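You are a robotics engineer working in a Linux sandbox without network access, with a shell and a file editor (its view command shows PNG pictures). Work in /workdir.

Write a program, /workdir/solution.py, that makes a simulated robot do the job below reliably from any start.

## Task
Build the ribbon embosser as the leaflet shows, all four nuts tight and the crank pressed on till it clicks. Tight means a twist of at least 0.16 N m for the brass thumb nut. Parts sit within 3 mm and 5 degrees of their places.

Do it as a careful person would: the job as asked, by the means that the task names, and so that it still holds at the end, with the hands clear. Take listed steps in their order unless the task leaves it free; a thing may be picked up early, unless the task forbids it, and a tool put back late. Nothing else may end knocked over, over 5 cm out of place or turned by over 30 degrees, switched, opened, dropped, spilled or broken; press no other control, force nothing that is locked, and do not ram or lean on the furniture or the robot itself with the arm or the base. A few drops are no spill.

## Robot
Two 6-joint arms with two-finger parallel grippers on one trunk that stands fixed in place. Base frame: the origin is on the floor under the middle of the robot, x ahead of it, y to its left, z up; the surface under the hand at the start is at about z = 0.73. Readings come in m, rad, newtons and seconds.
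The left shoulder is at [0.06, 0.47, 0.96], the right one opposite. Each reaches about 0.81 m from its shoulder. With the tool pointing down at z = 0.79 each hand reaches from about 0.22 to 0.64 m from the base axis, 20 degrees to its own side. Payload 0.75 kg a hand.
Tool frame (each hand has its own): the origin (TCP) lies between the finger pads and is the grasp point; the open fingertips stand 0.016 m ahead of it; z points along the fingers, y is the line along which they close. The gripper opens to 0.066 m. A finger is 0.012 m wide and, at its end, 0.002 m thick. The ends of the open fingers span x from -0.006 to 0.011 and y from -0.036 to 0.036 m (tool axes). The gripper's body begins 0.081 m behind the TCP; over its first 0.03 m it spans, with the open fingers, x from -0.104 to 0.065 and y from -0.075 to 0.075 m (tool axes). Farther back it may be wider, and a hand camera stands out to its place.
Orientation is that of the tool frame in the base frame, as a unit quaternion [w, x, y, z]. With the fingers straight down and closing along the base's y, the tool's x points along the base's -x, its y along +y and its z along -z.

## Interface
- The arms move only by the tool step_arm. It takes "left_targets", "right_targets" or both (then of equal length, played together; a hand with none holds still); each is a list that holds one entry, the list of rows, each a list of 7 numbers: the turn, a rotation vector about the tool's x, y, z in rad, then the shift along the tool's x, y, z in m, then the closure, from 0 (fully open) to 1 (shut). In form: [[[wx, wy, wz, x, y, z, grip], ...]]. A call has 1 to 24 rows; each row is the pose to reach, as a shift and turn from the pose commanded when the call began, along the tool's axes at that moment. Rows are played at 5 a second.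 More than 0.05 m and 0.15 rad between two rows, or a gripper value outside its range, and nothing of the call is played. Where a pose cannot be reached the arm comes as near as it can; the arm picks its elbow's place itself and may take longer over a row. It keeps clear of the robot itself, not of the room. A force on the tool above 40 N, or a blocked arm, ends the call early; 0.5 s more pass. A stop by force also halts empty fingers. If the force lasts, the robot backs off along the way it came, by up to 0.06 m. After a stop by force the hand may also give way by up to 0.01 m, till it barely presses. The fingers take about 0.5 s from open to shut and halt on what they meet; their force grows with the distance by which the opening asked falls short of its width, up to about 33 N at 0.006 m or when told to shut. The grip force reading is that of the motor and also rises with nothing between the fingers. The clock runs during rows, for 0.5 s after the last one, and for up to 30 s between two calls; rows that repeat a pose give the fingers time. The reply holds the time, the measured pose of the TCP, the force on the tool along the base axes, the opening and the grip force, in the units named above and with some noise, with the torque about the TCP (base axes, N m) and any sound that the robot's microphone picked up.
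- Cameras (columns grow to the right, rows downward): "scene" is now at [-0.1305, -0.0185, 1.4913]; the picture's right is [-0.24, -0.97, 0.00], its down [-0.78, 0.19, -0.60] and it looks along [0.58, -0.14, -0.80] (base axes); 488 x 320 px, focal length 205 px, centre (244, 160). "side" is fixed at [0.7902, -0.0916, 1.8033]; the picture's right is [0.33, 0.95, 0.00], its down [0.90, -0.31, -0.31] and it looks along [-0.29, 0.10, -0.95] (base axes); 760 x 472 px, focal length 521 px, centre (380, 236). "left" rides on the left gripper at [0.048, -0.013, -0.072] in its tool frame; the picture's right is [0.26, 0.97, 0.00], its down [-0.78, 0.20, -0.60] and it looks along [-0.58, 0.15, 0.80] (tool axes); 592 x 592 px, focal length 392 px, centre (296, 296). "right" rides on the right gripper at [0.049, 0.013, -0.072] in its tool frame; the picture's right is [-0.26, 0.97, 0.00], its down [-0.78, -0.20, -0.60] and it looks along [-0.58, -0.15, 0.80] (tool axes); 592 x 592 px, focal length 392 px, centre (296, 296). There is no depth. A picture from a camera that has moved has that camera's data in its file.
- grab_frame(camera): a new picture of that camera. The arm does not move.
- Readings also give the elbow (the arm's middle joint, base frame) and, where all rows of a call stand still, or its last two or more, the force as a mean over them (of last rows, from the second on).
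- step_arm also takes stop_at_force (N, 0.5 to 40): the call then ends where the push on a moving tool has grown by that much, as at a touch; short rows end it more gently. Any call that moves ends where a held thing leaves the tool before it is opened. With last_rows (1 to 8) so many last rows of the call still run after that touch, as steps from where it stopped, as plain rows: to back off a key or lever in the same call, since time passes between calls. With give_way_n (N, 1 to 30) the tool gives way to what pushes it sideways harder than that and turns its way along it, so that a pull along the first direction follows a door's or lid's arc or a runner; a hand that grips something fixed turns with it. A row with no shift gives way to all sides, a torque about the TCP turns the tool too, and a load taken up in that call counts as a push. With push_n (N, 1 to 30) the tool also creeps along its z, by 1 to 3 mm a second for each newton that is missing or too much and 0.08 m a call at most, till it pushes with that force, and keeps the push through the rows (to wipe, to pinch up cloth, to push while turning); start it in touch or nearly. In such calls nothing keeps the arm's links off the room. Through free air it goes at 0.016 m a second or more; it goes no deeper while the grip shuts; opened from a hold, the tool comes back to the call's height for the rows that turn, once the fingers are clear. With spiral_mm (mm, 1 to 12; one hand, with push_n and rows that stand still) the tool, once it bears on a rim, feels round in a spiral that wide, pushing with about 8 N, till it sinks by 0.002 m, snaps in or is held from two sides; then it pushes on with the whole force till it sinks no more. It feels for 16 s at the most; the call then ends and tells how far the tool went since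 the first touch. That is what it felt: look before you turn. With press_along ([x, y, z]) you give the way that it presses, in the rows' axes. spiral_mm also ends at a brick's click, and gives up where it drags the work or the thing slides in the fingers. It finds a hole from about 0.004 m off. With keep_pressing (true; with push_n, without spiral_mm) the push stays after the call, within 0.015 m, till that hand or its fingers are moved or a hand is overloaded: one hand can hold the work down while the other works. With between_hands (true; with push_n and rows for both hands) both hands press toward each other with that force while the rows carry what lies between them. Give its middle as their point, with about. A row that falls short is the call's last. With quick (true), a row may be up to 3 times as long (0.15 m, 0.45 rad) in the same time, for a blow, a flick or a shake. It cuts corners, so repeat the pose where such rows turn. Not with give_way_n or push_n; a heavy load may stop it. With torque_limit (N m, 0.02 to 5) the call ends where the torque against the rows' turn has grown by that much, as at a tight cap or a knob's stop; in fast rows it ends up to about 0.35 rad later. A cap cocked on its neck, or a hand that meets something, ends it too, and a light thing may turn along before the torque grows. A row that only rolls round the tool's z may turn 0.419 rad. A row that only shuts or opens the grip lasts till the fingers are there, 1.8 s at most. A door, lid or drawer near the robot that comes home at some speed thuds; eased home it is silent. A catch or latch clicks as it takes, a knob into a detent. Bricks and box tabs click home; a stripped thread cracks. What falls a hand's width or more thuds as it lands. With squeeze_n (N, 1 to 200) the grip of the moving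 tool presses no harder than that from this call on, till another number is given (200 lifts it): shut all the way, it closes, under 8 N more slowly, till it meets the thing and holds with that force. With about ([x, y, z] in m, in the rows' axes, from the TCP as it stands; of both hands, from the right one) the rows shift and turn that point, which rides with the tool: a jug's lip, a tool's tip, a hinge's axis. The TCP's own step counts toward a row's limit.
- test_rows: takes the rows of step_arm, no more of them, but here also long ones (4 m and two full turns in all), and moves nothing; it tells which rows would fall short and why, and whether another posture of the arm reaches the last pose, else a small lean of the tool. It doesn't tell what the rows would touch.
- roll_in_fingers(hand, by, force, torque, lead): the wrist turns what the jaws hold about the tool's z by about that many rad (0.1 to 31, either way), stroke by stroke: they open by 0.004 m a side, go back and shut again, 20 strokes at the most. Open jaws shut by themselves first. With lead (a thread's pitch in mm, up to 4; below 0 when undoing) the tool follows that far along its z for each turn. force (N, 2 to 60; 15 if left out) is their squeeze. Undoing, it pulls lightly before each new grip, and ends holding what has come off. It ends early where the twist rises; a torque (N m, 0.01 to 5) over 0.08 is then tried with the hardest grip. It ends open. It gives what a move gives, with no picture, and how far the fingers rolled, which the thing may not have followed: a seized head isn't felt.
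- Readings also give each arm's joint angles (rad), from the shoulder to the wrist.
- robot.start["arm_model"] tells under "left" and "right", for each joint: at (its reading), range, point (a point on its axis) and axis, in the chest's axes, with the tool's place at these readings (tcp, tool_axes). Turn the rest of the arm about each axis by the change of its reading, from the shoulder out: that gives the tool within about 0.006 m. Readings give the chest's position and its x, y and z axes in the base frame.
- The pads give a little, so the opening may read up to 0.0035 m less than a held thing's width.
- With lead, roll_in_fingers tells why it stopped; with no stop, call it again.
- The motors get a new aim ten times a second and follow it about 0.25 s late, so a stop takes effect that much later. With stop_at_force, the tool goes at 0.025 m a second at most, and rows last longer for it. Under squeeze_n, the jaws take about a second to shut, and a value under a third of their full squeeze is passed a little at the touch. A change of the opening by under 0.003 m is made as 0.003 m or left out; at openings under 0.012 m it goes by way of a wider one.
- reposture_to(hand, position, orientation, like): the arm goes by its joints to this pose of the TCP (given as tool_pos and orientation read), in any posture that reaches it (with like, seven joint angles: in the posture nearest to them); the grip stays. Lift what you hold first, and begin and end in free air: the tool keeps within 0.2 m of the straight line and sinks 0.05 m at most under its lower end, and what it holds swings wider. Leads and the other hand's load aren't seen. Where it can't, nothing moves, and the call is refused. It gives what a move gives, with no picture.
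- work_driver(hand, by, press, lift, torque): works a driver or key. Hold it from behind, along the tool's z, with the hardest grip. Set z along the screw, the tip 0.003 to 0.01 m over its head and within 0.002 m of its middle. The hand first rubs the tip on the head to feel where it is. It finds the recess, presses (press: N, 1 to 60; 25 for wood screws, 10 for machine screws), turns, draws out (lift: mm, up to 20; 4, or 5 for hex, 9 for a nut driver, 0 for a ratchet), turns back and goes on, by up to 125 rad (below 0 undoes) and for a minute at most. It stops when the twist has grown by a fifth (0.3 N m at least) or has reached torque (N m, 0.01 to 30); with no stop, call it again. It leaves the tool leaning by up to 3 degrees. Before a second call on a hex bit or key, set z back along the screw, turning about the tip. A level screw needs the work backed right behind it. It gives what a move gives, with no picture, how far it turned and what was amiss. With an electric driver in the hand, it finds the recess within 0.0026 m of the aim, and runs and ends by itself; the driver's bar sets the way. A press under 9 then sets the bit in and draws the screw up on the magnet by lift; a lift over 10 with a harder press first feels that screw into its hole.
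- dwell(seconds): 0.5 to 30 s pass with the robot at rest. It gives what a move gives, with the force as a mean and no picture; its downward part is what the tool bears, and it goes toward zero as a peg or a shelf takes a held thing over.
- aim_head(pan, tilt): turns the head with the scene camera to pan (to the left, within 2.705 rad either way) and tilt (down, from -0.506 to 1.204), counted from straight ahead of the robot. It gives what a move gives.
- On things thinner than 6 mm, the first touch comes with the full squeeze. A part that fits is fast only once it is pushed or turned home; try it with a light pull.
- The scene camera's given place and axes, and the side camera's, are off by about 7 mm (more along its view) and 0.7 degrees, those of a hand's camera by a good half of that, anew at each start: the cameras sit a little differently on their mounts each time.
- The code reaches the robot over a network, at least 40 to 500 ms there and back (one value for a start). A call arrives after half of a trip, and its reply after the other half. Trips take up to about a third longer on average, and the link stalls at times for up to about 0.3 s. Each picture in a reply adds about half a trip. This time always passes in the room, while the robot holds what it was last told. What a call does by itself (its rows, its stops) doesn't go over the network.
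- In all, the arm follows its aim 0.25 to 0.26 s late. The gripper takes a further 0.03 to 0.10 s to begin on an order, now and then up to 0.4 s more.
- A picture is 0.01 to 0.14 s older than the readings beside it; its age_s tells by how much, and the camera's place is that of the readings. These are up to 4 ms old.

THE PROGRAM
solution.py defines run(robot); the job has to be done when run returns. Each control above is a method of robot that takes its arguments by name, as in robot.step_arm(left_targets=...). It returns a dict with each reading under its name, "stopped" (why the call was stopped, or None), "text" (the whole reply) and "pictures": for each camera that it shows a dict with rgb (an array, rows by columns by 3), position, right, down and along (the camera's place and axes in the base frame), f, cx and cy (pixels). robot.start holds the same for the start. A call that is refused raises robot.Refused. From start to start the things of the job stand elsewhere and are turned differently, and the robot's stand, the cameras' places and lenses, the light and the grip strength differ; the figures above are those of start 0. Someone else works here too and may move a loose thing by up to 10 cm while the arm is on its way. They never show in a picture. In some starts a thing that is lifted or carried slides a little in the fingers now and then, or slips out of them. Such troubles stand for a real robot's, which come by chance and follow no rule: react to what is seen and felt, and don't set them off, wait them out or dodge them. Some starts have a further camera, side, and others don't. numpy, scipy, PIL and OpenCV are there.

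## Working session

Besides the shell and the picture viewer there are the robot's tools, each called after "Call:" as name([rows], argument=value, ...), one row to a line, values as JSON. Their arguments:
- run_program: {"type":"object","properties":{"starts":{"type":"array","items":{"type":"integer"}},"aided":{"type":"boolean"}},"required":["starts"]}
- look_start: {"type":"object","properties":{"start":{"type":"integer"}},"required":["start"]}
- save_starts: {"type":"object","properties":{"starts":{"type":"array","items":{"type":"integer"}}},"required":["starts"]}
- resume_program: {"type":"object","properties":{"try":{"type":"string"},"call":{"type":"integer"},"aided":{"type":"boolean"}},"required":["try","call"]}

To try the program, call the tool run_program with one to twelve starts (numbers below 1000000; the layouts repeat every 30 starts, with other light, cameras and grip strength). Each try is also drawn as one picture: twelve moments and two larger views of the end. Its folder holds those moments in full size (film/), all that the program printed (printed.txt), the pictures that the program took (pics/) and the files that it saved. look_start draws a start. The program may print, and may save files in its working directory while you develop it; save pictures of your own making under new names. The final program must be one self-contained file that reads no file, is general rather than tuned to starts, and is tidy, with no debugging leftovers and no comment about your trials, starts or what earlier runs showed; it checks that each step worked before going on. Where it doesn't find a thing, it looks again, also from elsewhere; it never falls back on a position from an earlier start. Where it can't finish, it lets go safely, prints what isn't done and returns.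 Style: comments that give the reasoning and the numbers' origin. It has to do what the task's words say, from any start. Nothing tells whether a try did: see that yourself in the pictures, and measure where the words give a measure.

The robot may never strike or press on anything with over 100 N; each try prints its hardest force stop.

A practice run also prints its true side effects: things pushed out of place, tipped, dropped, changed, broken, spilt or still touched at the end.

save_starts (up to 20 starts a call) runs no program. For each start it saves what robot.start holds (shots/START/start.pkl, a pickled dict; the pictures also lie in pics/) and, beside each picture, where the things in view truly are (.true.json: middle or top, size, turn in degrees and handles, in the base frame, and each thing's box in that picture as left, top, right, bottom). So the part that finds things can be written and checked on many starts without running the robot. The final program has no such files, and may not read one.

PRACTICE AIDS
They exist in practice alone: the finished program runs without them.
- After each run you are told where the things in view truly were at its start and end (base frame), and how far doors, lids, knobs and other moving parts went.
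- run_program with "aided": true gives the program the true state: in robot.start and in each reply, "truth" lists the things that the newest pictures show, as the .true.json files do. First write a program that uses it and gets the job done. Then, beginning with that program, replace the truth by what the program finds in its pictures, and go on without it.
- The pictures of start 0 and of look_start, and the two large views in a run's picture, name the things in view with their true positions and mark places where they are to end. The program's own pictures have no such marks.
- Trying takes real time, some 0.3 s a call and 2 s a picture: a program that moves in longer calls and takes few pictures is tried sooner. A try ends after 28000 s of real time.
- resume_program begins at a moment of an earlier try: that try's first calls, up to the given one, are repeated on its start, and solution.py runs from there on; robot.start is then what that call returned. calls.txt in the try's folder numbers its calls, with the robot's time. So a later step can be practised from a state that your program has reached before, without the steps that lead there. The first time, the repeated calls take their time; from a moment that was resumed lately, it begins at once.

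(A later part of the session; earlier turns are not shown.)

```bash
cd /workdir; cat src/h_bench.py src/i_plan.py
```

```text
# ---------------------------------------------------------------- the bench: what is known, and looking

DOWN = pose(axes=np.diag([-1.0, 1.0, -1.0]))       # fingers straight down, the hand camera looking ahead
TABLE_HEIGHT = 0.73                                # from the task's description; the pictures refine it


class Thing:
    def __init__(self, kind, T):
        self.kind, self.pose = kind, T
        self.seat = None                                # once fitted: its pose in the frame
        self.way_out = None                             # if it has stuck in its seat: the way into free air
        self.votes, self.views, self.guesses = 0.0, [], []      # what speaks for its being there
        self.setbacks = np.zeros(len(kind.grips))       # by grip: a cost for having failed

    @property
    def middle(self):
        return apply(self.pose, self.kind.middle)


class Bench:
    def __init__(self, robot):
        self.robot = robot
        self.arms = [Arm(robot, side) for side in ("left", "right")]
        self.frame = None
        self.things, self.busy_with = [], None
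        self.dice = np.random.default_rng(0)
        self.sightings = []         # of the frame: (arm, joints, its pose in the camera, weights)

    # ------------------------------------------------------------ moving about

    def placed(self, without=()):
        """The solids of the parts that aren't in a hand, with their poses."""
        return [(t.kind.solid, t.pose if t.seat is None else self.frame @ t.seat) for t in self.things
                if t not in without and not any(arm.held and arm.held[0] is t for arm in self.arms)]

    def built(self):
        return [(t.kind.solid, self.frame @ t.seat) for t in self.things if t.seat is not None]

    def relief(self, without=(), moving=None):
        """The obstacles, less some things; for an arm that is to move, the other hand is among them."""
        solids = [(FRAME, self.frame), (SURROUNDINGS, self.frame)] + self.placed(without)
        if moving and not self.is_parked(self.other(moving)):
            solids += self.other(moving).solids()
        return Relief(apply(self.frame, TABLE_TOP * MM * Z)[2], solids)

    @staticmethod
    def sweep(arm):
        """Points on the fingers, as they are and as they are told to be, and on what they hold."""
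        if arm.held:
            thing, in_hand = arm.held
            return np.r_[finger_points(arm.width), apply(in_hand, thing.kind.points)]
        return np.r_[finger_points(arm.width), finger_points(arm.opening)]

    @staticmethod
    def parking(arm):
        """High on its own side, where the other arm never comes."""
        return arm.joints(pose([0.31, 0.46 * arm.sign, 1.03]) @ DOWN)

    def other(self, arm):
        return self.arms[arm is self.arms[0]]

    def is_parked(self, arm):
        return np.abs(arm.q - self.parking(arm)).max() < 0.1

    def park(self, arm):
        if not self.is_parked(arm):
            self.travel(arm, self.parking(arm), alone=False)

    def travel(self, arm, q, alone=True):
        if alone:
            self.park(self.other(arm))
        out, *onward = route(arm, self.relief(moving=None if alone else arm), q, self.sweep(arm))
        if arm.adrift:
            arm.follow(out, free=False)
            arm.reposture(arm.q + arm.lead(arm.q)[0])
            arm.follow(*onward)
        else:
            arm.follow(out, *onward)

    def viewpoint(self, arm, target, distance, elevation, heading, relief, shown=None):
        """A free posture from which the hand camera sees a point, about as asked.

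        heading is the direction of view, counted from that in which the shoulder sees the point.
        If there are points to be shown, it matters more that the frame hides few of them.
        """
        bearing = arm.bearing(target)
        swivel, lean, roll, farther = np.array(list(itertools.product(
            np.arange(-3, 4) * 20 * DEG, np.arange(-1, 5) * 15 * DEG, np.arange(-5, 6) * 30 * DEG, (1, 1.25, 1.6)))).T
        tools = spins(2, bearing + swivel) @ spins(1, -lean) @ DOWN @ spins(2, roll)
        cameras = tools @ arm.mount
        sight = cameras[:, :3, :3] @ unit(np.array([0, -0.2, 1]))       # just above the fingertips
        eyes = target - sight * (distance * farther)[:, None]
        tools[:, :3, 3] = eyes - cameras[:, :3, 3]
        q = arm.joints(tools)
        askew = np.angle(np.exp(1j * (np.arctan2(sight[:, 1], sight[:, 0]) - bearing - heading)))
        cost = (strain(q) + np.abs(np.arcsin(-sight[:, 2]) - elevation) / (20 * DEG) + 3 * (farther - 1)
                + np.abs(askew) * np.cos(elevation) / (20 * DEG) + 0.1 * np.abs(q - arm.q).sum(1))
        best, points = np.argsort(cost)[:min(500, np.isfinite(cost).sum())], self.sweep(arm)
        if shown is not None:
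            walls = np.concatenate([apply(T, solid.triangles) for solid, T in [(FRAME, self.frame)] + self.built()])
            best = best[relief.clear(tools[best], points, 2)][:150]
            best = sorted(best, key=lambda k: cost[k] + 10 * hidden(shown - eyes[k], walls - eyes[k]).mean())
        for k in best:
            ray = np.linspace(target - 0.04 * sight[k], eyes[k], 80)
            if relief.clear(tools[k], points, 2) and (shown is not None or (ray[:, 2] > relief.at(ray)).all()):
                return q[k]
        raise Trouble("the %s hand has no place to look from" % arm.side)

    def look_at(self, arm, target, distance, elevation, heading=0.0, alone=True, shown=None):
        arm.opening = FULL_OPENING
        relief = self.relief(moving=None if alone else arm)
        self.travel(arm, self.viewpoint(arm, target, distance, elevation, heading, relief, shown), alone)
        return arm.look()

    # ------------------------------------------------------------ the frame, and calibration

    def spot_frame(self):
        """Sets the frame roughly: it is the largest teal patch within reach that the head sees."""
        for pan, tilt in ((0, 0.9), (0.4, 0.9), (-0.4, 0.9), (0, 0.6)):
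            self.robot.aim_head(pan=pan, tilt=tilt)
            view = View(self.robot.grab_frame(camera="scene")["pictures"]["scene"])
            r, g, b = np.moveaxis(cv2.blur(view.rgb, (3, 3)) + 5, 2, 0)
            teal = (np.minimum(g, b) > 1.35 * r) & (np.abs(np.log(b / g)) < 0.22)
            _, _, stats, centres = cv2.connectedComponentsWithStats(teal.astype(np.uint8))
            places = view.on_level(centres, TABLE_HEIGHT + 0.04)
            areas = stats[:, 4] * (np.linalg.norm(places - view.camera[:3, 3], axis=1) / view.f) ** 2
            areas[0] = 0
            areas[(np.abs(places[:, :2] - [0.5, 0]) > [0.25, 0.45]).any(1)] = 0
            if areas.max() > 0.008:         # half of its base plate
                self.frame = pose([*places[areas.argmax(), :2], TABLE_HEIGHT - TABLE_TOP * MM])
                return
        raise Trouble("the frame is nowhere to be seen")

    def mount_camera(self, arm):
        """Finds where the camera sits on the hand, from the fingers at three openings."""
        prior = spread(np.eye(4), np.array([3, 3, 5.5]) * MM, 0.5 * DEG)
        usual, error, good = inv(from_twist(np.array(CAMERA_MOUNTS[arm.side]))), np.eye(4), 0
        for opening in (FULL_OPENING, 40 * MM, 14 * MM, FULL_OPENING, 50 * MM, 28 * MM):
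            arm.grip(opening)
            view = arm.look()
            view.camera, view.free = np.eye(4), np.ones_like(view.free)
            solid = Solid.joined([(fingers(arm.width), usual)])
            fit = find(view, solid, error, prior, slack=6, worth=2000)
            if fit.score < 0.55:            # far off: try again from where that has led
                fit = find(view, solid, fit.pose, prior, slack=6, worth=2000)
            if fit.score > 0.48:
                error, prior, good = fit.pose, fit.information / (1 if good else 20), good + 1
                arm.mount = inv(error @ usual)
            if good == 3:
                return
        raise Trouble("the %s hand's camera doesn't make out the fingers" % arm.side)

    def in_the_way(self, arm):
        """What hides parts of the frame from a hand's camera."""
        return self.built() + arm.solids()[2:] + ([] if self.is_parked(self.other(arm)) else self.other(arm).solids()[1:])

    def frame_as_seen(self, arm, view, place):
        """The frame's pose as a picture has it, which takes out what error the calibration leaves near that place."""
        middle = pose(place)
        prior = spread(self.frame @ middle, np.array([1.5, 1.5, 0.6]) * MM, 0.1 * DEG)
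        fit = find(view, Solid.joined([(FRAME, inv(middle))]), self.frame @ middle, prior, self.in_the_way(arm), slack=3)
        return fit.pose @ inv(middle) if fit.score > 0.3 and fit.count > 100 else self.frame

    def sight_frame(self, arm, view, shift=2.5 * MM, angle=0.6 * DEG, guesses=None):
        """Notes the frame's pose in a picture, for calibrating. False if it isn't made out."""
        guesses = [self.frame] if guesses is None else guesses
        prior = spread(self.frame, shift, angle)
        if len(guesses) > 1:
            guesses = sorted(guesses, key=lambda T: -scan(view, FRAME, T, prior, slack=8, draws=4000)[0])[:3]
        fit = max((find(view, FRAME, T, prior, self.in_the_way(arm), worth=200) for T in guesses), key=lambda fit: fit.score)
        if fit.score < 0.4 or fit.count < 120:
            return False
        # Beside the fit's own error, encoder steps and play put the hand 0.5 mm and 0.12 degrees off.
        hand = inv(fit.pose) @ arm.pose
        carry = np.block([[hand[:3, :3], np.zeros((3, 3))], [np.cross(hand[:3, 3], hand[:3, :3].T).T, hand[:3, :3]]])
        noise = np.linalg.inv(fit.information) + (carry * np.repeat([0.12 * DEG, 0.5 * MM], 3) ** 2) @ carry.T
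        self.sightings.append((arm, view.q, inv(view.camera) @ fit.pose, np.linalg.inv(np.linalg.cholesky(noise))))
        return True

    def calibrate(self):
        """Fits the arms' errors and the frame's pose to all sightings of the frame.

        The sizes expected of the errors: a degree or so in the arm's joints and several in the
        wrist's; the frame stands level on the mat.
        """
        level = pose([*self.frame[:2, 3], TABLE_HEIGHT - TABLE_TOP * MM])
        sizes = np.r_[np.tile(np.r_[np.array([1.2, 0.8, 0.8, 3, 2, 5, 0.3, 0.3, 0.3]) * DEG, [0.6 * MM] * 3], 2),
                      0.1 * DEG, 0.1 * DEG, 1.0, 0.05, 0.05, 2 * MM]

        def residuals(x):
            parts, errors = [x], x * sizes
            for k, arm in enumerate(self.arms):
                own = [s[1:] for s in self.sightings if s[0] is arm]
                if own:
                    q, seen, weights = (np.array(column) for column in zip(*own))
                    off = inv(level @ from_twist(errors[24:])) @ arm.tool(q, errors[12 * k:12 * k + 12]) @ arm.mount @ seen
                    twists = np.c_[Rotation.from_matrix(off[:, :3, :3]).as_rotvec(), off[:, :3, 3]]
                    parts.append((weights @ twists[..., None]).ravel())
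            return np.concatenate(parts)

        start = np.r_[self.arms[0].errors, self.arms[1].errors, to_twist(inv(level) @ self.frame)] / sizes
        errors = least_squares(residuals, start, loss="soft_l1", f_scale=2.5, ftol=1e-4).x * sizes
        self.arms[0].errors, self.arms[1].errors = errors[:12], errors[12:24]
        self.frame = level @ from_twist(errors[24:])

    def get_bearings(self, arm):
        """Calibrates one arm on the frame.

        The first looks are taken with the fingers about upright: then the large error in the
        wrist's roll only turns and shifts the frame on the table, which a search can cover.
        """
        seen = 0
        for distance, elevation, heading in ((0.36, 63, 0), (0.3, 63, 25), (0.3, 45, -30), (0.2, 35, 30), (0.27, 80, 0),
                                             (0.36, 50, 15), (0.3, 55, -15), (0.25, 45, 0)):
            view = self.look_at(arm, apply(self.frame, 0.08 * Z), distance, elevation * DEG, heading * DEG)
            if seen:
                found = self.sight_frame(arm, view, (8 if seen < 3 else 3) * MM, (1.5 if seen < 3 else 0.8) * DEG)
            else:
                self.mount_camera(arm)
                arm.grip(FULL_OPENING)
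                found = self.sight_frame(arm, arm.look(), np.array([20, 20, 4]) * MM, np.array([0.7, 0.7, 2]) * DEG,
                                         self.frame @ spins(2, np.arange(-90, 90, 5) * DEG))
            if found:
                seen += 1
                self.calibrate()
            if seen == 5:
                return
        raise Trouble("the %s hand's camera doesn't make out the frame" % arm.side)

    def get_ready(self):
        for arm in self.arms:
            arm.reposture(self.parking(arm))
        self.spot_frame()
        for arm in self.arms:
            self.get_bearings(arm)


# ---------------------------------------------------------------- choosing arms and grips
# Most seats can only be reached with the hand leaning, and some parts lie on their sides or beyond
# the reach of the arm that has to fit them. So a part may be set down on the way and gripped anew.

APPROACH = 55 * MM          # the empty hand comes and goes along its fingers, from this far
GAPS = (20 * MM, 13 * MM, 7 * MM)   # how much wider than a part the fingers open, where there is room
STOPOVER_COST = 2.0


class Station:
    """A pose at which a part is taken or left; way leads from there into free air.

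    The part may be turned from that pose by the slack, about each axis, if the hand needs it.
    """

    def __init__(self, T, way, cost=0.0, drop=0.0, slack=0.0):
        self.pose, self.way, self.cost, self.drop, self.slack = T, way, cost, drop, slack

    def variants(self):
        turns = np.array(list(itertools.product((0, -1, 1), repeat=3)))[:27 if self.slack else 1]
        return [Station(self.pose @ turn(v * self.slack), self.way, self.cost + 0.2 * np.abs(v) @ [0.5, 1, 1]) for v in turns]


def reach_costs(arm, grips, station):
    """For each grip: how hard it is for the arm to work at a station; infinite if it can't."""
    tools = station.pose @ grips
    costs = np.full(tools.shape[:-2], np.inf)
    wrists = tools[..., :3, 3] - HAND * tools[..., :3, 2]
    hopeful = (tools[..., 2, 2] < -0.1) & (np.linalg.norm(wrists - arm.shoulder[:3, 3], axis=-1) < 0.61)
    tools = tools[hopeful]
    q = arm.joints(np.array([tools, tools @ pose(-APPROACH * Z), pose(station.way) @ tools]))
    smooth = np.abs(q - q[0]).max((0, 2)) < 0.9
    # An upright hand is the surest, and a leaning one sees more with its camera on top.
    costs[hopeful] = (np.where(smooth, strain(q).max(0), np.inf) + 0.8 * (1 + tools[:, 2, 2])
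                      + 0.15 * np.maximum(-tools[:, 2, 0], 0))
    return costs


def approach(tools):
    return tools[..., None, :, :] @ np.array([pose(-back * Z) for back in APPROACH * np.linspace(0, 1, 7) ** 1.5])


def squeeze_costs(relief, tools, width, station):
    """For each tool pose: a cost for little room round the hand at a station, infinite for none.

    The fingers' inner faces need no margin, for the part between them guides them.
    """
    loaded = np.array([pose(share * station.way) for share in np.linspace(0, 1, 8) ** 1.5]) @ tools[:, None]
    costs = 0.3 * (relief.room(approach(tools), finger_points(min(width + GAPS[1], FULL_OPENING)), 0).min(1) < 0)
    for path, opening in ((approach(tools), width + GAPS[2]), (loaded, width + 3 * MM)):
        points = finger_points(opening)
        room = relief.room(path, points, 0).min(1)
        costs += np.where((room > 0) & (relief.room(path, BODY_POINTS, 1).min(1) > 0), 0, np.inf)
        costs += 0.15 * np.clip(1 - room / (3 * MM), 0, 1) + 0.2 * (relief.room(path, BODY_POINTS, 2).min(1) < 0)
        costs += 0.25 * (relief.room(path, points[points[:, 2] < 5 * MM], 1).min(1) < 0)
    return costs


def lift_off(kind, T, cost=0.0, way=None):
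    return Station(T, (10 * MM + 0.15 * kind.radius) * Z if way is None else way, cost)


def stopovers(frame, relief, thing, count=150):
    """Free places for a part to rest, upright or as it lies, chiefly between the two arms.

    They are on the mat's near half, for the far one has the cradles of the rollers and tables.
    """
    kind = thing.kind
    x, y, yaw = np.array(list(itertools.product(range(MAT[0] + 25, -55, 15), range(MAT[2] + 25, MAT[3] - 20, 20),
                                                np.arange(0, 360, 15) * DEG))).T
    poses = spins(2, yaw)
    poses[:, :3, 3] = np.c_[x, y, np.full(len(x), MAT_TOP)] * MM
    poses = frame @ poses
    order = np.argsort(np.abs(poses[:, 1, 3]) + poses[:, 0, 3] / 2 + 0.2 * np.random.default_rng(0).random(len(x)))
    lying = np.argmax([(kind.symmetries[:, :3, :3] @ rest[2, :3] @ thing.pose[2, :3]).max() for rest in kind.rests])
    stops, level = [], apply(frame, MAT_TOP * MM * Z)[2]
    for rest in {0, lying}:
        places = poses[order[:4000]] @ kind.rests[rest]
        points = apply(places, kind.points)
        free = (np.abs(relief.at(points) - level) < 2 * MM) & (relief.at(points, relief.grown[2]) < level + 14 * MM)
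        stops += [lift_off(kind, T, 1.0 * (rest > 0)) for T in places[free.all(1)][:count // (3 if rest else 1)]]
    return stops


def plan(arms, relief, thing, goals, stops=(), direct=True):
    """The cheapest chain of moves that takes a thing to one of the goals, by a stop unless it may go direct.

    Returns its cost and its first move: (arm, grip's number, symmetry's number, where to). Room is
    costly to check, so it is only checked for chains that would otherwise be the best.
    """
    kind = thing.kind
    stations = [lift_off(kind, thing.pose, way=thing.way_out), *stops, *goals]
    first_goal = 1 + len(stops)
    first_reach = len(stations) if direct else first_goal
    variants = np.array([[reach_costs(arm, kind.grips, station) for arm in arms] for station in stations], np.float32)
    costs = variants.min(-1) + (kind.grip_costs + thing.setbacks) / 2        # by station, arm and grip
    costs[first_goal:, :, ~kind.firm] = np.inf
    fees, checked = np.array([station.cost for station in stations]), {}
    while True:
        to_go = np.array([np.inf] * first_goal + [0] * len(goals))
        for _ in range(3):
            arrive = costs + (to_go + fees)[:, None, None]
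            arrive[0] = np.inf
            leave = (costs[:first_goal] + arrive.min(0)).reshape(first_goal, -1)
            leave[0] = (costs[0] + arrive[:first_reach].min(0)).ravel()
            to_go[:first_goal] = leave.min(1) + STOPOVER_COST
        if not np.isfinite(to_go[0]):
            return np.inf, None
        chain, here = [], 0
        while here < first_goal:
            a, g = np.unravel_index(leave[here].argmin(), costs.shape[1:])
            chain += [(here, a, g), (int(arrive[:None if here else first_reach, a, g].argmin()), a, g)]
            here = chain[-1][0]
        unchecked = [key for key in chain if key not in checked]
        if not unchecked:
            _, a, g = chain[0]
            return to_go[0] - STOPOVER_COST, (arms[a], g, checked[chain[0]], stations[chain[1][0]])
        for key in unchecked:
            station, g, own = stations[key[0]], key[2], variants[key]
            possible = np.isfinite(own)
            before = own.min()
            own[possible] += squeeze_costs(relief, station.pose @ kind.grips[g, possible], kind.widths[g], station)
            checked[key] = own.argmin()
            costs[key] += own.min() - before


def destination(arm, relief, stations):
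    """The best of the stations for what the arm holds, as it holds it: (station, the part's pose there)."""
    thing, in_hand = arm.held
    grips = thing.kind.symmetries @ inv(in_hand)
    places = [(station, variant) for station in stations for variant in station.variants()]
    costs = np.array([reach_costs(arm, grips, variant) + variant.cost for _, variant in places])
    best = np.inf, None, None
    for k in np.argsort(costs, axis=None):
        (station, variant), symmetry = places[k // len(grips)], k % len(grips)
        if costs.flat[k] >= best[0]:
            break
        cost = costs.flat[k] + squeeze_costs(relief, variant.pose @ grips[[symmetry]], arm.width, variant)[0]
        if cost < best[0]:
            best = cost, station, variant.pose @ thing.kind.symmetries[symmetry]
    return best[1:]


def widest_opening(relief, tool, width):
    """How far the fingers may open round a part of that width."""
    for gap in GAPS:
        opening = min(width + gap, FULL_OPENING)
        if relief.room(approach(tool), finger_points(opening), 0).min() > 1 * MM:
            break
    return opening
```

```bash
cd /workdir; cat src/k_handling.py src/l_seats.py src/m_nuts.py
```

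```text
# ---------------------------------------------------------------- taking and leaving parts

class Handler(Surveyor):
    def refit(self, view, thing, shift, angle):
        """Corrects the pose of a lying thing from a close picture."""
        prior = lying_prior(self.frame, thing.kind, thing.pose, shift, angle)
        fit = find(view, thing.kind.solid, thing.pose, prior, self.neighbours(thing))
        if fit.score < 0.27:
            raise Trouble("the %s is no longer where it was" % thing.kind.name)
        thing.pose = fit.pose

    def check_hold(self, arm, view, doubts=(((1.5, 0.4, 1.5), 0.4), ((3, 0.6, 3), (2, 8, 1.5))), others=()):
        """Corrects the held part's pose in the hand. False if too little of it is in sight for that.

        It may have slid, or swung round the closing line: doubts gives the mm and degrees to expect
        in each case. A swing is hard to see from some sides, so it is believed only if it fits clearly better.
        """
        thing, in_hand = arm.held
        solid, tips = Solid.joined([(thing.kind.solid, pose(-TIP) @ in_hand)]), arm.pose @ pose(TIP)
        thing.pose = arm.pose @ in_hand
        fits = [find(view, solid, tips, spread(np.eye(4), np.array(shift) * MM, np.array(angle) * DEG),
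                     [*self.neighbours(thing), *others]) for shift, angle in doubts]
        fit = fits[1] if fits[1].score > 1.15 * fits[0].score else fits[0]
        in_sight = fit.count >= 40
        if (in_sight and fit.score < 0.27) or arm.width < EMPTY:
            raise Trouble("the %s isn't seen in the fingers" % thing.kind.name)
        if in_sight:
            thing.pose = fit.pose @ pose(-TIP) @ in_hand
            arm.held = thing, inv(arm.pose) @ thing.pose
        return in_sight

    def take(self, arm, thing, number, symmetry):
        kind = thing.kind
        grip, width = kind.grips[number, symmetry], kind.widths[number]
        thing.setbacks[number] += 0.3
        self.park(self.other(arm))
        arm.opening = widest_opening(self.relief([thing]), thing.pose @ grip, width)
        self.travel(arm, arm.joints(thing.pose @ grip @ pose(-APPROACH * Z)))
        for back, shift, angle in ((25 * MM, 4 * MM, 6 * DEG), (10 * MM, 1.5 * MM, 2 * DEG)):
            self.refit(arm.look(), thing, shift, angle)
            arm.follow((arm.line(thing.pose @ grip @ pose(-back * Z)), SLOW))
        arm.reach(thing.pose @ grip)
        # Shutting centres the part between the fingers and turns it parallel to them.
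        off = to_twist(inv(arm.pose) @ thing.pose @ grip) * [1, 1, 0, 1, 0, 1]
        arm.held, arm.taken_at = (thing, from_twist(off) @ inv(grip)), arm.pose
        arm.grip(0)
        if not max(width - 5 * MM, EMPTY) < arm.width < width + 2.5 * MM:
            raise Trouble("the fingers didn't shut on the %s as they should" % kind.name)
        arm.follow((arm.line(pose(lift_off(kind, thing.pose, way=thing.way_out).way) @ arm.pose), GENTLE * 1.5), free=False)
        if thing.way_out is not None:
            arm.taken_at, thing.way_out = None, None
        self.check_hold(arm, arm.look())

    def bring(self, arm, T, step=GENTLE * 1.5, free=True):
        """Moves the held part straight to a pose. Returns what is still missing to there."""
        arm.follow((arm.line(T @ inv(arm.held[1])), step), free=free)
        return T[:3, 3] - (arm.pose @ arm.held[1])[:3, 3]

    def let_go(self, arm):
        thing, in_hand = arm.held
        thing.pose = arm.pose @ in_hand
        arm.grip(widest_opening(self.relief(), arm.pose, arm.width + 1 * MM))
        arm.held = None
        arm.draw_back()

    def set_down(self, arm, T):
        thing = arm.held[0]
        self.check_hold(arm, arm.look())
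        self.bring(arm, pose(5 * MM * Z) @ T)
        self.bring(arm, pose(-2 * MM * Z) @ T, GENTLE, free=False)
        self.let_go(arm)
        thing.pose, thing.setbacks = T, 0 * thing.setbacks

    def put_back(self, arm):
        """Returns what the hand holds to where it was taken, a place that is sure to suit the grip."""
        thing = arm.held[0]
        if arm.taken_at is None:        # it came out of its seat
            relief = self.relief()
            station, T = destination(arm, relief, stopovers(self.frame, relief, thing))
            if station is None:
                raise Trouble("there is no place to put the %s down" % thing.kind.name)
            arm.taken_at = T @ inv(arm.held[1])
        if apart(arm.pose, arm.taken_at)[0] > 30 * MM:
            self.travel(arm, arm.joints(pose(lift_off(thing.kind, thing.pose).way) @ arm.taken_at))
        arm.follow((arm.line(arm.taken_at), GENTLE), free=False)
        self.let_go(arm)

    def choose(self, kind, goals):
        """The loose part of a kind that is easiest to bring to one of the goals, and the first move for it."""
        plans = []
        for detours in (False, True):
            for thing in [t for t in self.loose(kind) if t.way_out is not None] or self.loose(kind):
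                # One that leans on the mat's edge sits askew in the fingers, so it is laid flat first.
                relief, direct = self.relief([thing]), not at_edge(self.frame, kind, thing.pose)
                stops = stopovers(self.frame, relief, thing) if detours else ()
                cost, move = plan(self.arms, relief, thing, goals, stops, direct)
                if move is not None:
                    plans.append((cost, thing, *move))
            if plans and min(p[0] for p in plans) < STOPOVER_COST + 0.5:
                break
        if not plans:
            raise Trouble("no %s is to be had" % kind.name)
        return min(plans, key=lambda p: p[0])[1:]

    def fetch(self, kind, goals):
        """Brings a part before one of the goals: (the arm that holds it, that goal, its pose there)."""
        for _ in range(5):
            thing, arm, number, symmetry, station = self.choose(kind, goals)
            self.busy_with = thing
            self.take(arm, thing, number, symmetry)
            station, T = destination(arm, self.relief(), goals if station in goals else [station])
            if station is None:
                raise Trouble("the %s sits too far askew in the fingers" % kind.name)
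            self.travel(arm, arm.joints(pose(station.way) @ T @ inv(arm.held[1])))
            if station in goals:
                return arm, station, T
            self.set_down(arm, T)
        raise Trouble("the %s gets no nearer to its seat" % kind.name)

    def empty_hands(self):
        """After a mishap: puts back what is held, and gets both hands out of the way."""
        for arm in self.arms:
            if arm.held:
                arm.grip(0)
            if arm.held and arm.width < EMPTY:
                arm.held[0].pose, arm.held = arm.pose @ arm.held[1], None
            elif arm.held:
                self.put_back(arm)
            elif arm.opening == 0 and arm.width > EMPTY:        # shut on a part that is in the frame
                arm.grip(min(arm.width + GAPS[1], FULL_OPENING))
                arm.draw_back()
        for arm in self.arms:
            self.park(arm)


# ---------------------------------------------------------------- seating parts

HOVER = 14 * MM         # a part is lined up this far short of its seat's mouth
POKES = np.array([(0, 0), (0, 0), (0, 0), (1, 0), (-1, 0), (0, 1), (0, -1), (0, 0), (1, 1), (-1, -1), (1, -1), (-1, 1)]) * 1.1 * MM


class Seat:
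    """Where a part belongs in the frame.

    It comes in along -axis and meets the mouth depth mm before it is home. Where the fingers can't
    follow it so far, it is let go one of the drops short of home, or turned: see releases, which
    are (drop in mm, turn, cost).
    """

    def __init__(self, kind, name, place, depth, drops=(0,), releases=(), axis=Z, axes=None, slack=0):
        self.kind, self.name, self.pose = kind, name, pose(np.array(place) * MM, axes)
        self.depth, self.axis, self.slack = depth * MM, axis, slack * DEG
        self.releases = [*((drop, np.eye(4), drop / 25) for drop in drops), *releases]

    def takes(self, T):
        """Whether a part at that pose in the frame is home: the task's 3 mm and 5 degrees, and less along the way in."""
        own_axis = self.axis @ self.pose[:3, :3]
        centre = own_axis * (self.kind.middle @ own_axis)
        off, lean = apply(T, centre) - apply(self.pose, centre), np.linalg.norm(swing(T[:3, :3] @ own_axis, self.axis))
        return abs(off @ self.axis) < 2.2 * MM and np.linalg.norm(off) < 3 * MM and lean < 5 * DEG

    def stations(self, frame):
        axis = frame[:3, :3] @ self.axis
        return [Station(pose(drop * MM * axis) @ frame @ self.pose @ twist, (self.depth + HOVER - drop * MM) * axis,
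                        cost, drop * MM, self.slack) for drop, twist, cost in self.releases]


def table_tilts(outward):
    """A foot that enters 7 mm has play enough to lean by these angles, and rights itself as it drops.
    Leaning, it finds the socket corner first, and gives the fingers room at the end of their reach."""
    return [(6.5, turn(x * DEG * X) @ turn(outward * 6 * DEG * Y), abs(x) / 25) for x in (-6, 6, -11, 11, -16, 16)]


SIDES = (("left", POST_Y), ("right", -POST_Y))
SEATS = [*(Seat(WHITE, side + " white bearing", (0, y, SLOT_FLOOR), 83, (0, 10, 20)) for side, y in SIDES),
         Seat(PLAIN, "black roller", (0, 0, 38.5), 74, (0, 3)),
         *(Seat(BLACK, side + " black bearing", (0, y, 38.8), 69, (0, 8, 16)) for side, y in SIDES),
         Seat(BRASS, "brass roller", (0, 0, 72.4), 40, (0, 3)),
         *(Seat(BLUE, side + " blue bearing", (0, y, 72.8), 35, (0, 5, 10, 16)) for side, y in SIDES),
         *(Seat(SPRING, side + " spring", (0, y, 87), 21) for side, y in SIDES),
         *(Seat(BAR, side + " bridge bar", (0, y, POST_TOP), 23.3, (0, 6)) for side, y in SIDES),
         *(Seat(NUT, "%s %s nut" % (end, side), (x, y, 119), 12.1, (4.5,)) for side, y in SIDES
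           for end, x in (("far", STUD_X), ("near", -STUD_X))),
         *(Seat(TRAY, end + " feed table", (i * SOCKET_X, 0, BASE_TOP), 13.4, (), table_tilts(i), slack=2)
           for end, i in (("far", 1), ("near", -1))),
         Seat(CRANK, "crank", (0, -98.4, 72.4), 18.3, (), [(1, turn(-a * DEG * Y), a / 200) for a in range(50, 141, 10)],
              -Y, turn(90 * DEG * Y)[:3, :3])]


class Fitter(Handler):
    """In these methods home is the part's pose in the frame, and heights count from there along the seat's axis."""

    def line_up(self, arm, seat, home, height):
        """Brings the held part to that height, and returns the frame as seen from there."""
        view = arm.look()
        self.check_hold(arm, view)
        frame = self.frame_as_seen(arm, view, seat.pose[:3, 3] + seat.depth * seat.axis)
        self.bring(arm, frame @ pose(height * seat.axis) @ home)
        return frame

    def enter(self, arm, seat, home):
        """Gets the held part into the mouth of its seat. Returns the frame as seen from there.

        Each move ends up to a millimetre or so aside, which is about what the chamfers forgive. So
        the part is tried lightly, lest it turn in the fingers, and if it lands on the rim, anew.
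        """
        across = np.array([X, np.cross(seat.axis, X)])
        self.line_up(arm, seat, home, seat.depth + 9 * MM)
        for aside in POKES:
            frame = self.line_up(arm, seat, home, seat.depth + 5 * MM)
            axis, mouth = frame[:3, :3] @ seat.axis, frame @ pose(aside @ across + seat.depth * seat.axis) @ home
            for _ in range(3):
                if np.linalg.norm(np.cross(self.bring(arm, pose(3 * MM * axis) @ mouth, GENTLE), axis)) < 0.7 * MM:
                    break
            self.bring(arm, pose(-4.5 * MM * axis) @ mouth, GENTLE, free=False)
            for force in (2.5, 5, None):
                if (mouth - arm.pose @ arm.held[1])[:3, 3] @ axis > 3.3 * MM:
                    return frame
                if force:
                    arm.press(arm.pose, -force * axis)
            self.bring(arm, pose(11 * MM * axis) @ mouth, free=False)
        raise Trouble("the %s doesn't go in" % seat.name)

    def insert(self, arm, seat, home, drop):
        """Slides the held part into its seat, till it is drop short of home."""
        end = drop if drop else -2 * MM
        frame = self.enter(arm, seat, home)
        for height in [*np.arange(seat.depth - 28 * MM, end + 5 * MM, -20 * MM), end]:
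            self.bring(arm, frame @ pose(height * seat.axis) @ home, GENTLE, free=False)

    def watch(self, watcher, arm, seat):
        """Corrects the held part's pose by the other hand's picture. Returns its pose in the frame."""
        view = watcher.look()
        view.camera = self.frame @ inv(self.frame_as_seen(watcher, view, seat.pose[:3, 3])) @ view.camera
        if not self.check_hold(arm, view, ((1.2, 1.2), (2, (3, 7, 3))), arm.solids()[1:2]):
            raise Trouble("the %s isn't seen from the other side" % seat.kind.name)
        return inv(self.frame) @ arm.held[0].pose

    def plant(self, arm, seat, home, drop):
        """Sets a feed table's foot into its socket, watched by the other hand, for the plate hides the foot.

        The leaning foot comes down off centre, so that its lowest corner is sure to get in, and
        then slides into that corner of the socket.
        """
        watcher, thing = self.other(arm), arm.held[0]
        self.check_hold(arm, arm.look())
        self.look_at(watcher, apply(self.frame, seat.pose[:3, 3] + 30 * MM * Z), 0.16, 50 * DEG, 0, alone=False,
                     shown=apply(self.frame @ pose(seat.depth * Z) @ home, thing.kind.points[::3]))
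        lean = home[:3, 2] * [1, 1, 0]
        corner, touch = np.sign(lean), seat.depth + np.abs(lean) @ [10 * MM, 15 * MM, 0]
        goal = home

        def move(aside, height):
            self.bring(arm, self.frame @ pose(aside * MM * corner + height * Z) @ goal, GENTLE, free=height > touch)

        for away in (1.2, 2.0, 0.5, 2.8, 1.2):
            for height in (touch + 6 * MM, touch + 3 * MM):
                # Turning the hand costs reach, so the part keeps what it is turned amiss, up to the slack.
                amiss = to_twist(inv(home) @ self.watch(watcher, arm, seat))[:3]
                goal = home @ turn(np.clip(amiss, -seat.slack / 2, seat.slack / 2))
                move(-away, height)
            move(-away, touch - 3.5 * MM)
            move(0.3, seat.depth - 3 * MM)
            move(-0.5, drop - 0.5 * MM)
            off = self.watch(watcher, arm, seat)[:3, 3] - home[:3, 3]
            if off[2] < seat.depth - 4 * MM and np.abs(off[:2]).max() < 3 * MM:
                return
            move(0, touch + 7 * MM)
        raise Trouble("the %s doesn't go in" % seat.name)

    def push_home(self, arm, seat, home):
        """Pushes the held part onto a tight peg, harder step by step, till it is home."""
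        self.line_up(arm, seat, home, seat.depth + 6 * MM)
        frame = self.line_up(arm, seat, home, seat.depth)
        axis, goal = frame[:3, :3] @ seat.axis, frame @ home @ inv(arm.held[1])
        self.bring(arm, frame @ pose(9 * MM * seat.axis) @ home, GENTLE, free=False)
        for force in (4, 8, 11, 14, 17, 20, 23, 26):
            height = (arm.pose[:3, 3] - goal[:3, 3]) @ axis
            if height < -0.7 * MM:
                break
            arm.press(pose(height * axis) @ goal, -force * axis)
        arm.press(arm.pose, 0 * axis)

    def sight_in_seat(self, arm, view, thing, seat, highest):
        """The fit of a part somewhere on its way into a seat; its pose is given in the frame."""
        frame = self.frame_as_seen(arm, view, seat.pose[:3, 3])
        others, angles = self.neighbours(thing, frame), np.array([2, 8 if seat.kind is CRANK else 2, 2]) * DEG
        fit = max((find(view, thing.kind.solid, T, spread(T, 1.5 * MM, angles, frame[:3, :3]), others)
                   for T in (frame @ pose(height * seat.axis) @ seat.pose for height in np.arange(0, highest + 1 * MM, 4 * MM))),
                  key=lambda fit: (fit.score - 0.2) * np.sqrt(fit.count))
        fit.pose = inv(frame) @ fit.pose
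        return fit

    def inspect(self, arm, thing, seat, highest):
        """Looks for a part in its seat, up to some height, from several sides if need be.

        Returns its pose in the frame, or None. The frame's own edges make an empty seat score up to 0.44.
        """
        best = None
        for heading in (None, 0, 0.7, -0.7):
            thing.pose = self.frame @ seat.pose
            view = arm.look() if heading is None else self.look_at(arm, thing.middle, 0.15, 45 * DEG, heading)
            fit = self.sight_in_seat(arm, view, thing, seat, highest)
            if fit.score > 0.47 and fit.count > 60:
                if seat.takes(fit.pose):
                    return fit.pose
                best = fit if best is None or fit.score > best.score else best
        return best and best.pose


# ---------------------------------------------------------------- the nuts
# Few studs can be reached with the hand upright, so the whole hand swings round the stud, stroke
# by stroke, leaning as much as it must.

PITCH, THREAD = 1 * MM, 6.3 * MM        # a nut slides down its stud till it is this far over the bar
# N m. The task asks for 0.16 and the mean of two readings is good to 0.02; the fingers slip at about 0.3.
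TIGHT, TIGHT_ENOUGH = 0.24, 0.19
STROKE_STEP, STROKE_OPENING = 7.5 * DEG, 36 * MM        # a step is just short of the largest turn of a row
STROKE_GRIPS = [grip for grip, *_ in pinches((0, 0, 8.5), Y, 25, -Z, range(0, 61, 10), 2.5)]


def best_stroke(arms, relief, place):
    """The arm, and its tool poses step by step, for the best clockwise stroke round a nut at that place."""
    options, points = [], finger_points(STROKE_OPENING)
    for arm, grip in itertools.product(arms, STROKE_GRIPS):
        tools = place @ spins(2, -np.arange(70) * STROKE_STEP) @ grip
        q = arm.joints(tools)
        pace = np.abs(np.diff(q, axis=0, prepend=q[:1])).max(1) / STROKE_STEP        # of the fastest joint
        costs = np.maximum(strain(q), strain(arm.joints(pose(THREAD * Z) @ tools))) + 0.1 * pace
        costs[(pace > 3) | ~relief.clear(tools, points, 0)] = np.inf
        ends = np.where(strain(arm.joints(tools @ pose(-APPROACH * Z))) < np.inf, 0, np.inf)
        for steps in range(6, 23, 2):                   # as many as one call has rows for
            total = np.lib.stride_tricks.sliding_window_view(costs, steps + 1).mean(1) + ends[:-steps] + ends[steps:]
            k = total.argmin()
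            options.append((total[k] + 14 / steps + 0.8 * (1 + grip[2, 2]), arm, tools[k:k + steps + 1]))
    cost, arm, tools = min(options, key=lambda option: option[0])
    if not np.isfinite(cost):
        raise Trouble("neither hand can turn that nut")
    return arm, tools


def twist(arm):
    """The torque on a nut between the fingers, as the wrist's roll feels it: that joint has hardly any friction."""
    along = arm.pose[:3, 2]
    return arm.reply[arm.side + "_wrist_torque"] @ along / along[2]


class NutRunner(Fitter):
    def gauge(self, arm, thing, seat, height):
        """Sees how high a nut that is on its stud, at about that height, stands over the bar, and its shift from home."""
        view = arm.look()
        frame = self.frame_as_seen(arm, view, seat.pose[:3, 3])
        guess = frame @ pose(height * Z) @ seat.pose
        fit = find(view, NUT.solid, guess, spread(guess, np.array([0.5, 0.5, 2]) * MM, 0.5 * DEG), self.neighbours(thing, frame))
        if fit.score < 0.25:
            raise Trouble("the %s isn't seen on its stud" % seat.name)
        return (inv(frame @ seat.pose) @ fit.pose)[2, 3], fit.pose[:3, 3] - (self.frame @ seat.pose)[:3, 3]

    @staticmethod
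    def tighten(arm, path):
        """Makes a stroke bit by bit, and ends it once the nut is tight. Returns the highest twist felt."""
        arm.grip(0)
        highest = 0.0
        for bit in path.reshape(-1, 2, 6):
            arm.follow((bit, FAST), free=False)
            felt = twist(arm)
            if felt > max(highest, TIGHT_ENOUGH):
                arm.grip(0)
                felt = (felt + twist(arm)) / 2
            highest = max(highest, felt)
            if highest > TIGHT:
                break
        return highest

    def screw_down(self, thing, seat):
        """Turns a nut down its thread, with a look after every few strokes, till it is tight on the bar."""
        height = (apply(inv(self.frame), thing.middle) - apply(seat.pose, NUT.middle))[2]
        thing.seat, reached, hard_strokes = seat.pose, 0.0, 0
        arm, tools = best_stroke(self.arms, self.relief([thing]), self.frame @ seat.pose)
        descent = PITCH * (len(tools) - 1) * STROKE_STEP / (2 * np.pi)

        def done():
            return reached > (TIGHT if hard_strokes < 3 else TIGHT_ENOUGH)

        for _ in range(9):
            if apart(arm.pose, tools[0])[0] > 20 * MM or arm.adrift:
                self.park(self.other(arm))
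                arm.opening = STROKE_OPENING
                self.travel(arm, arm.joints(pose(height * Z) @ tools[0] @ pose(-APPROACH * Z)))
                arm.follow((arm.line(pose(height * Z) @ tools[0] @ pose(-15 * MM * Z)), SLOW))
            height, shift = self.gauge(arm, thing, seat, height)
            if height > 1.2 * MM:
                reached, hard_strokes = 0.0, 0
            if done():
                arm.draw_back()
                return
            arm.reach(pose(shift) @ tools[0])
            try:
                for _ in range(int(np.ceil(2.4 * MM / descent))):
                    # The hand bears down a little, and more on a nut that has yet to reach the thread.
                    path = arm.joints(pose(shift - (1.5 * MM + max(height - THREAD, 0)) * Z) @ tools[1:])
                    if height > 0.3 * MM:
                        arm.opening = 0
                        arm.follow((path, FAST), free=False, wait=1)
                    else:
                        felt = self.tighten(arm, path)
                        reached, hard_strokes = max(reached, felt), hard_strokes + (felt > 0.1)
                        arm.grip(STROKE_OPENING)
                    sunk = np.clip(height + 0.3 * MM, 0, descent)
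                    height, shift, arm.opening = height - sunk, shift - sunk * Z, STROKE_OPENING
                    back = arm.joints(pose(shift) @ tools)
                    arm.follow((back[max(np.abs(back - arm.q).sum(1).argmin() - 1, 0)::-1], FAST), wait=1)
                    if done():
                        break
            except Stopped:             # the fingers have slipped off
                arm.grip(STROKE_OPENING)
                arm.draw_back()
        raise Trouble("the %s doesn't get tight" % seat.name)
```

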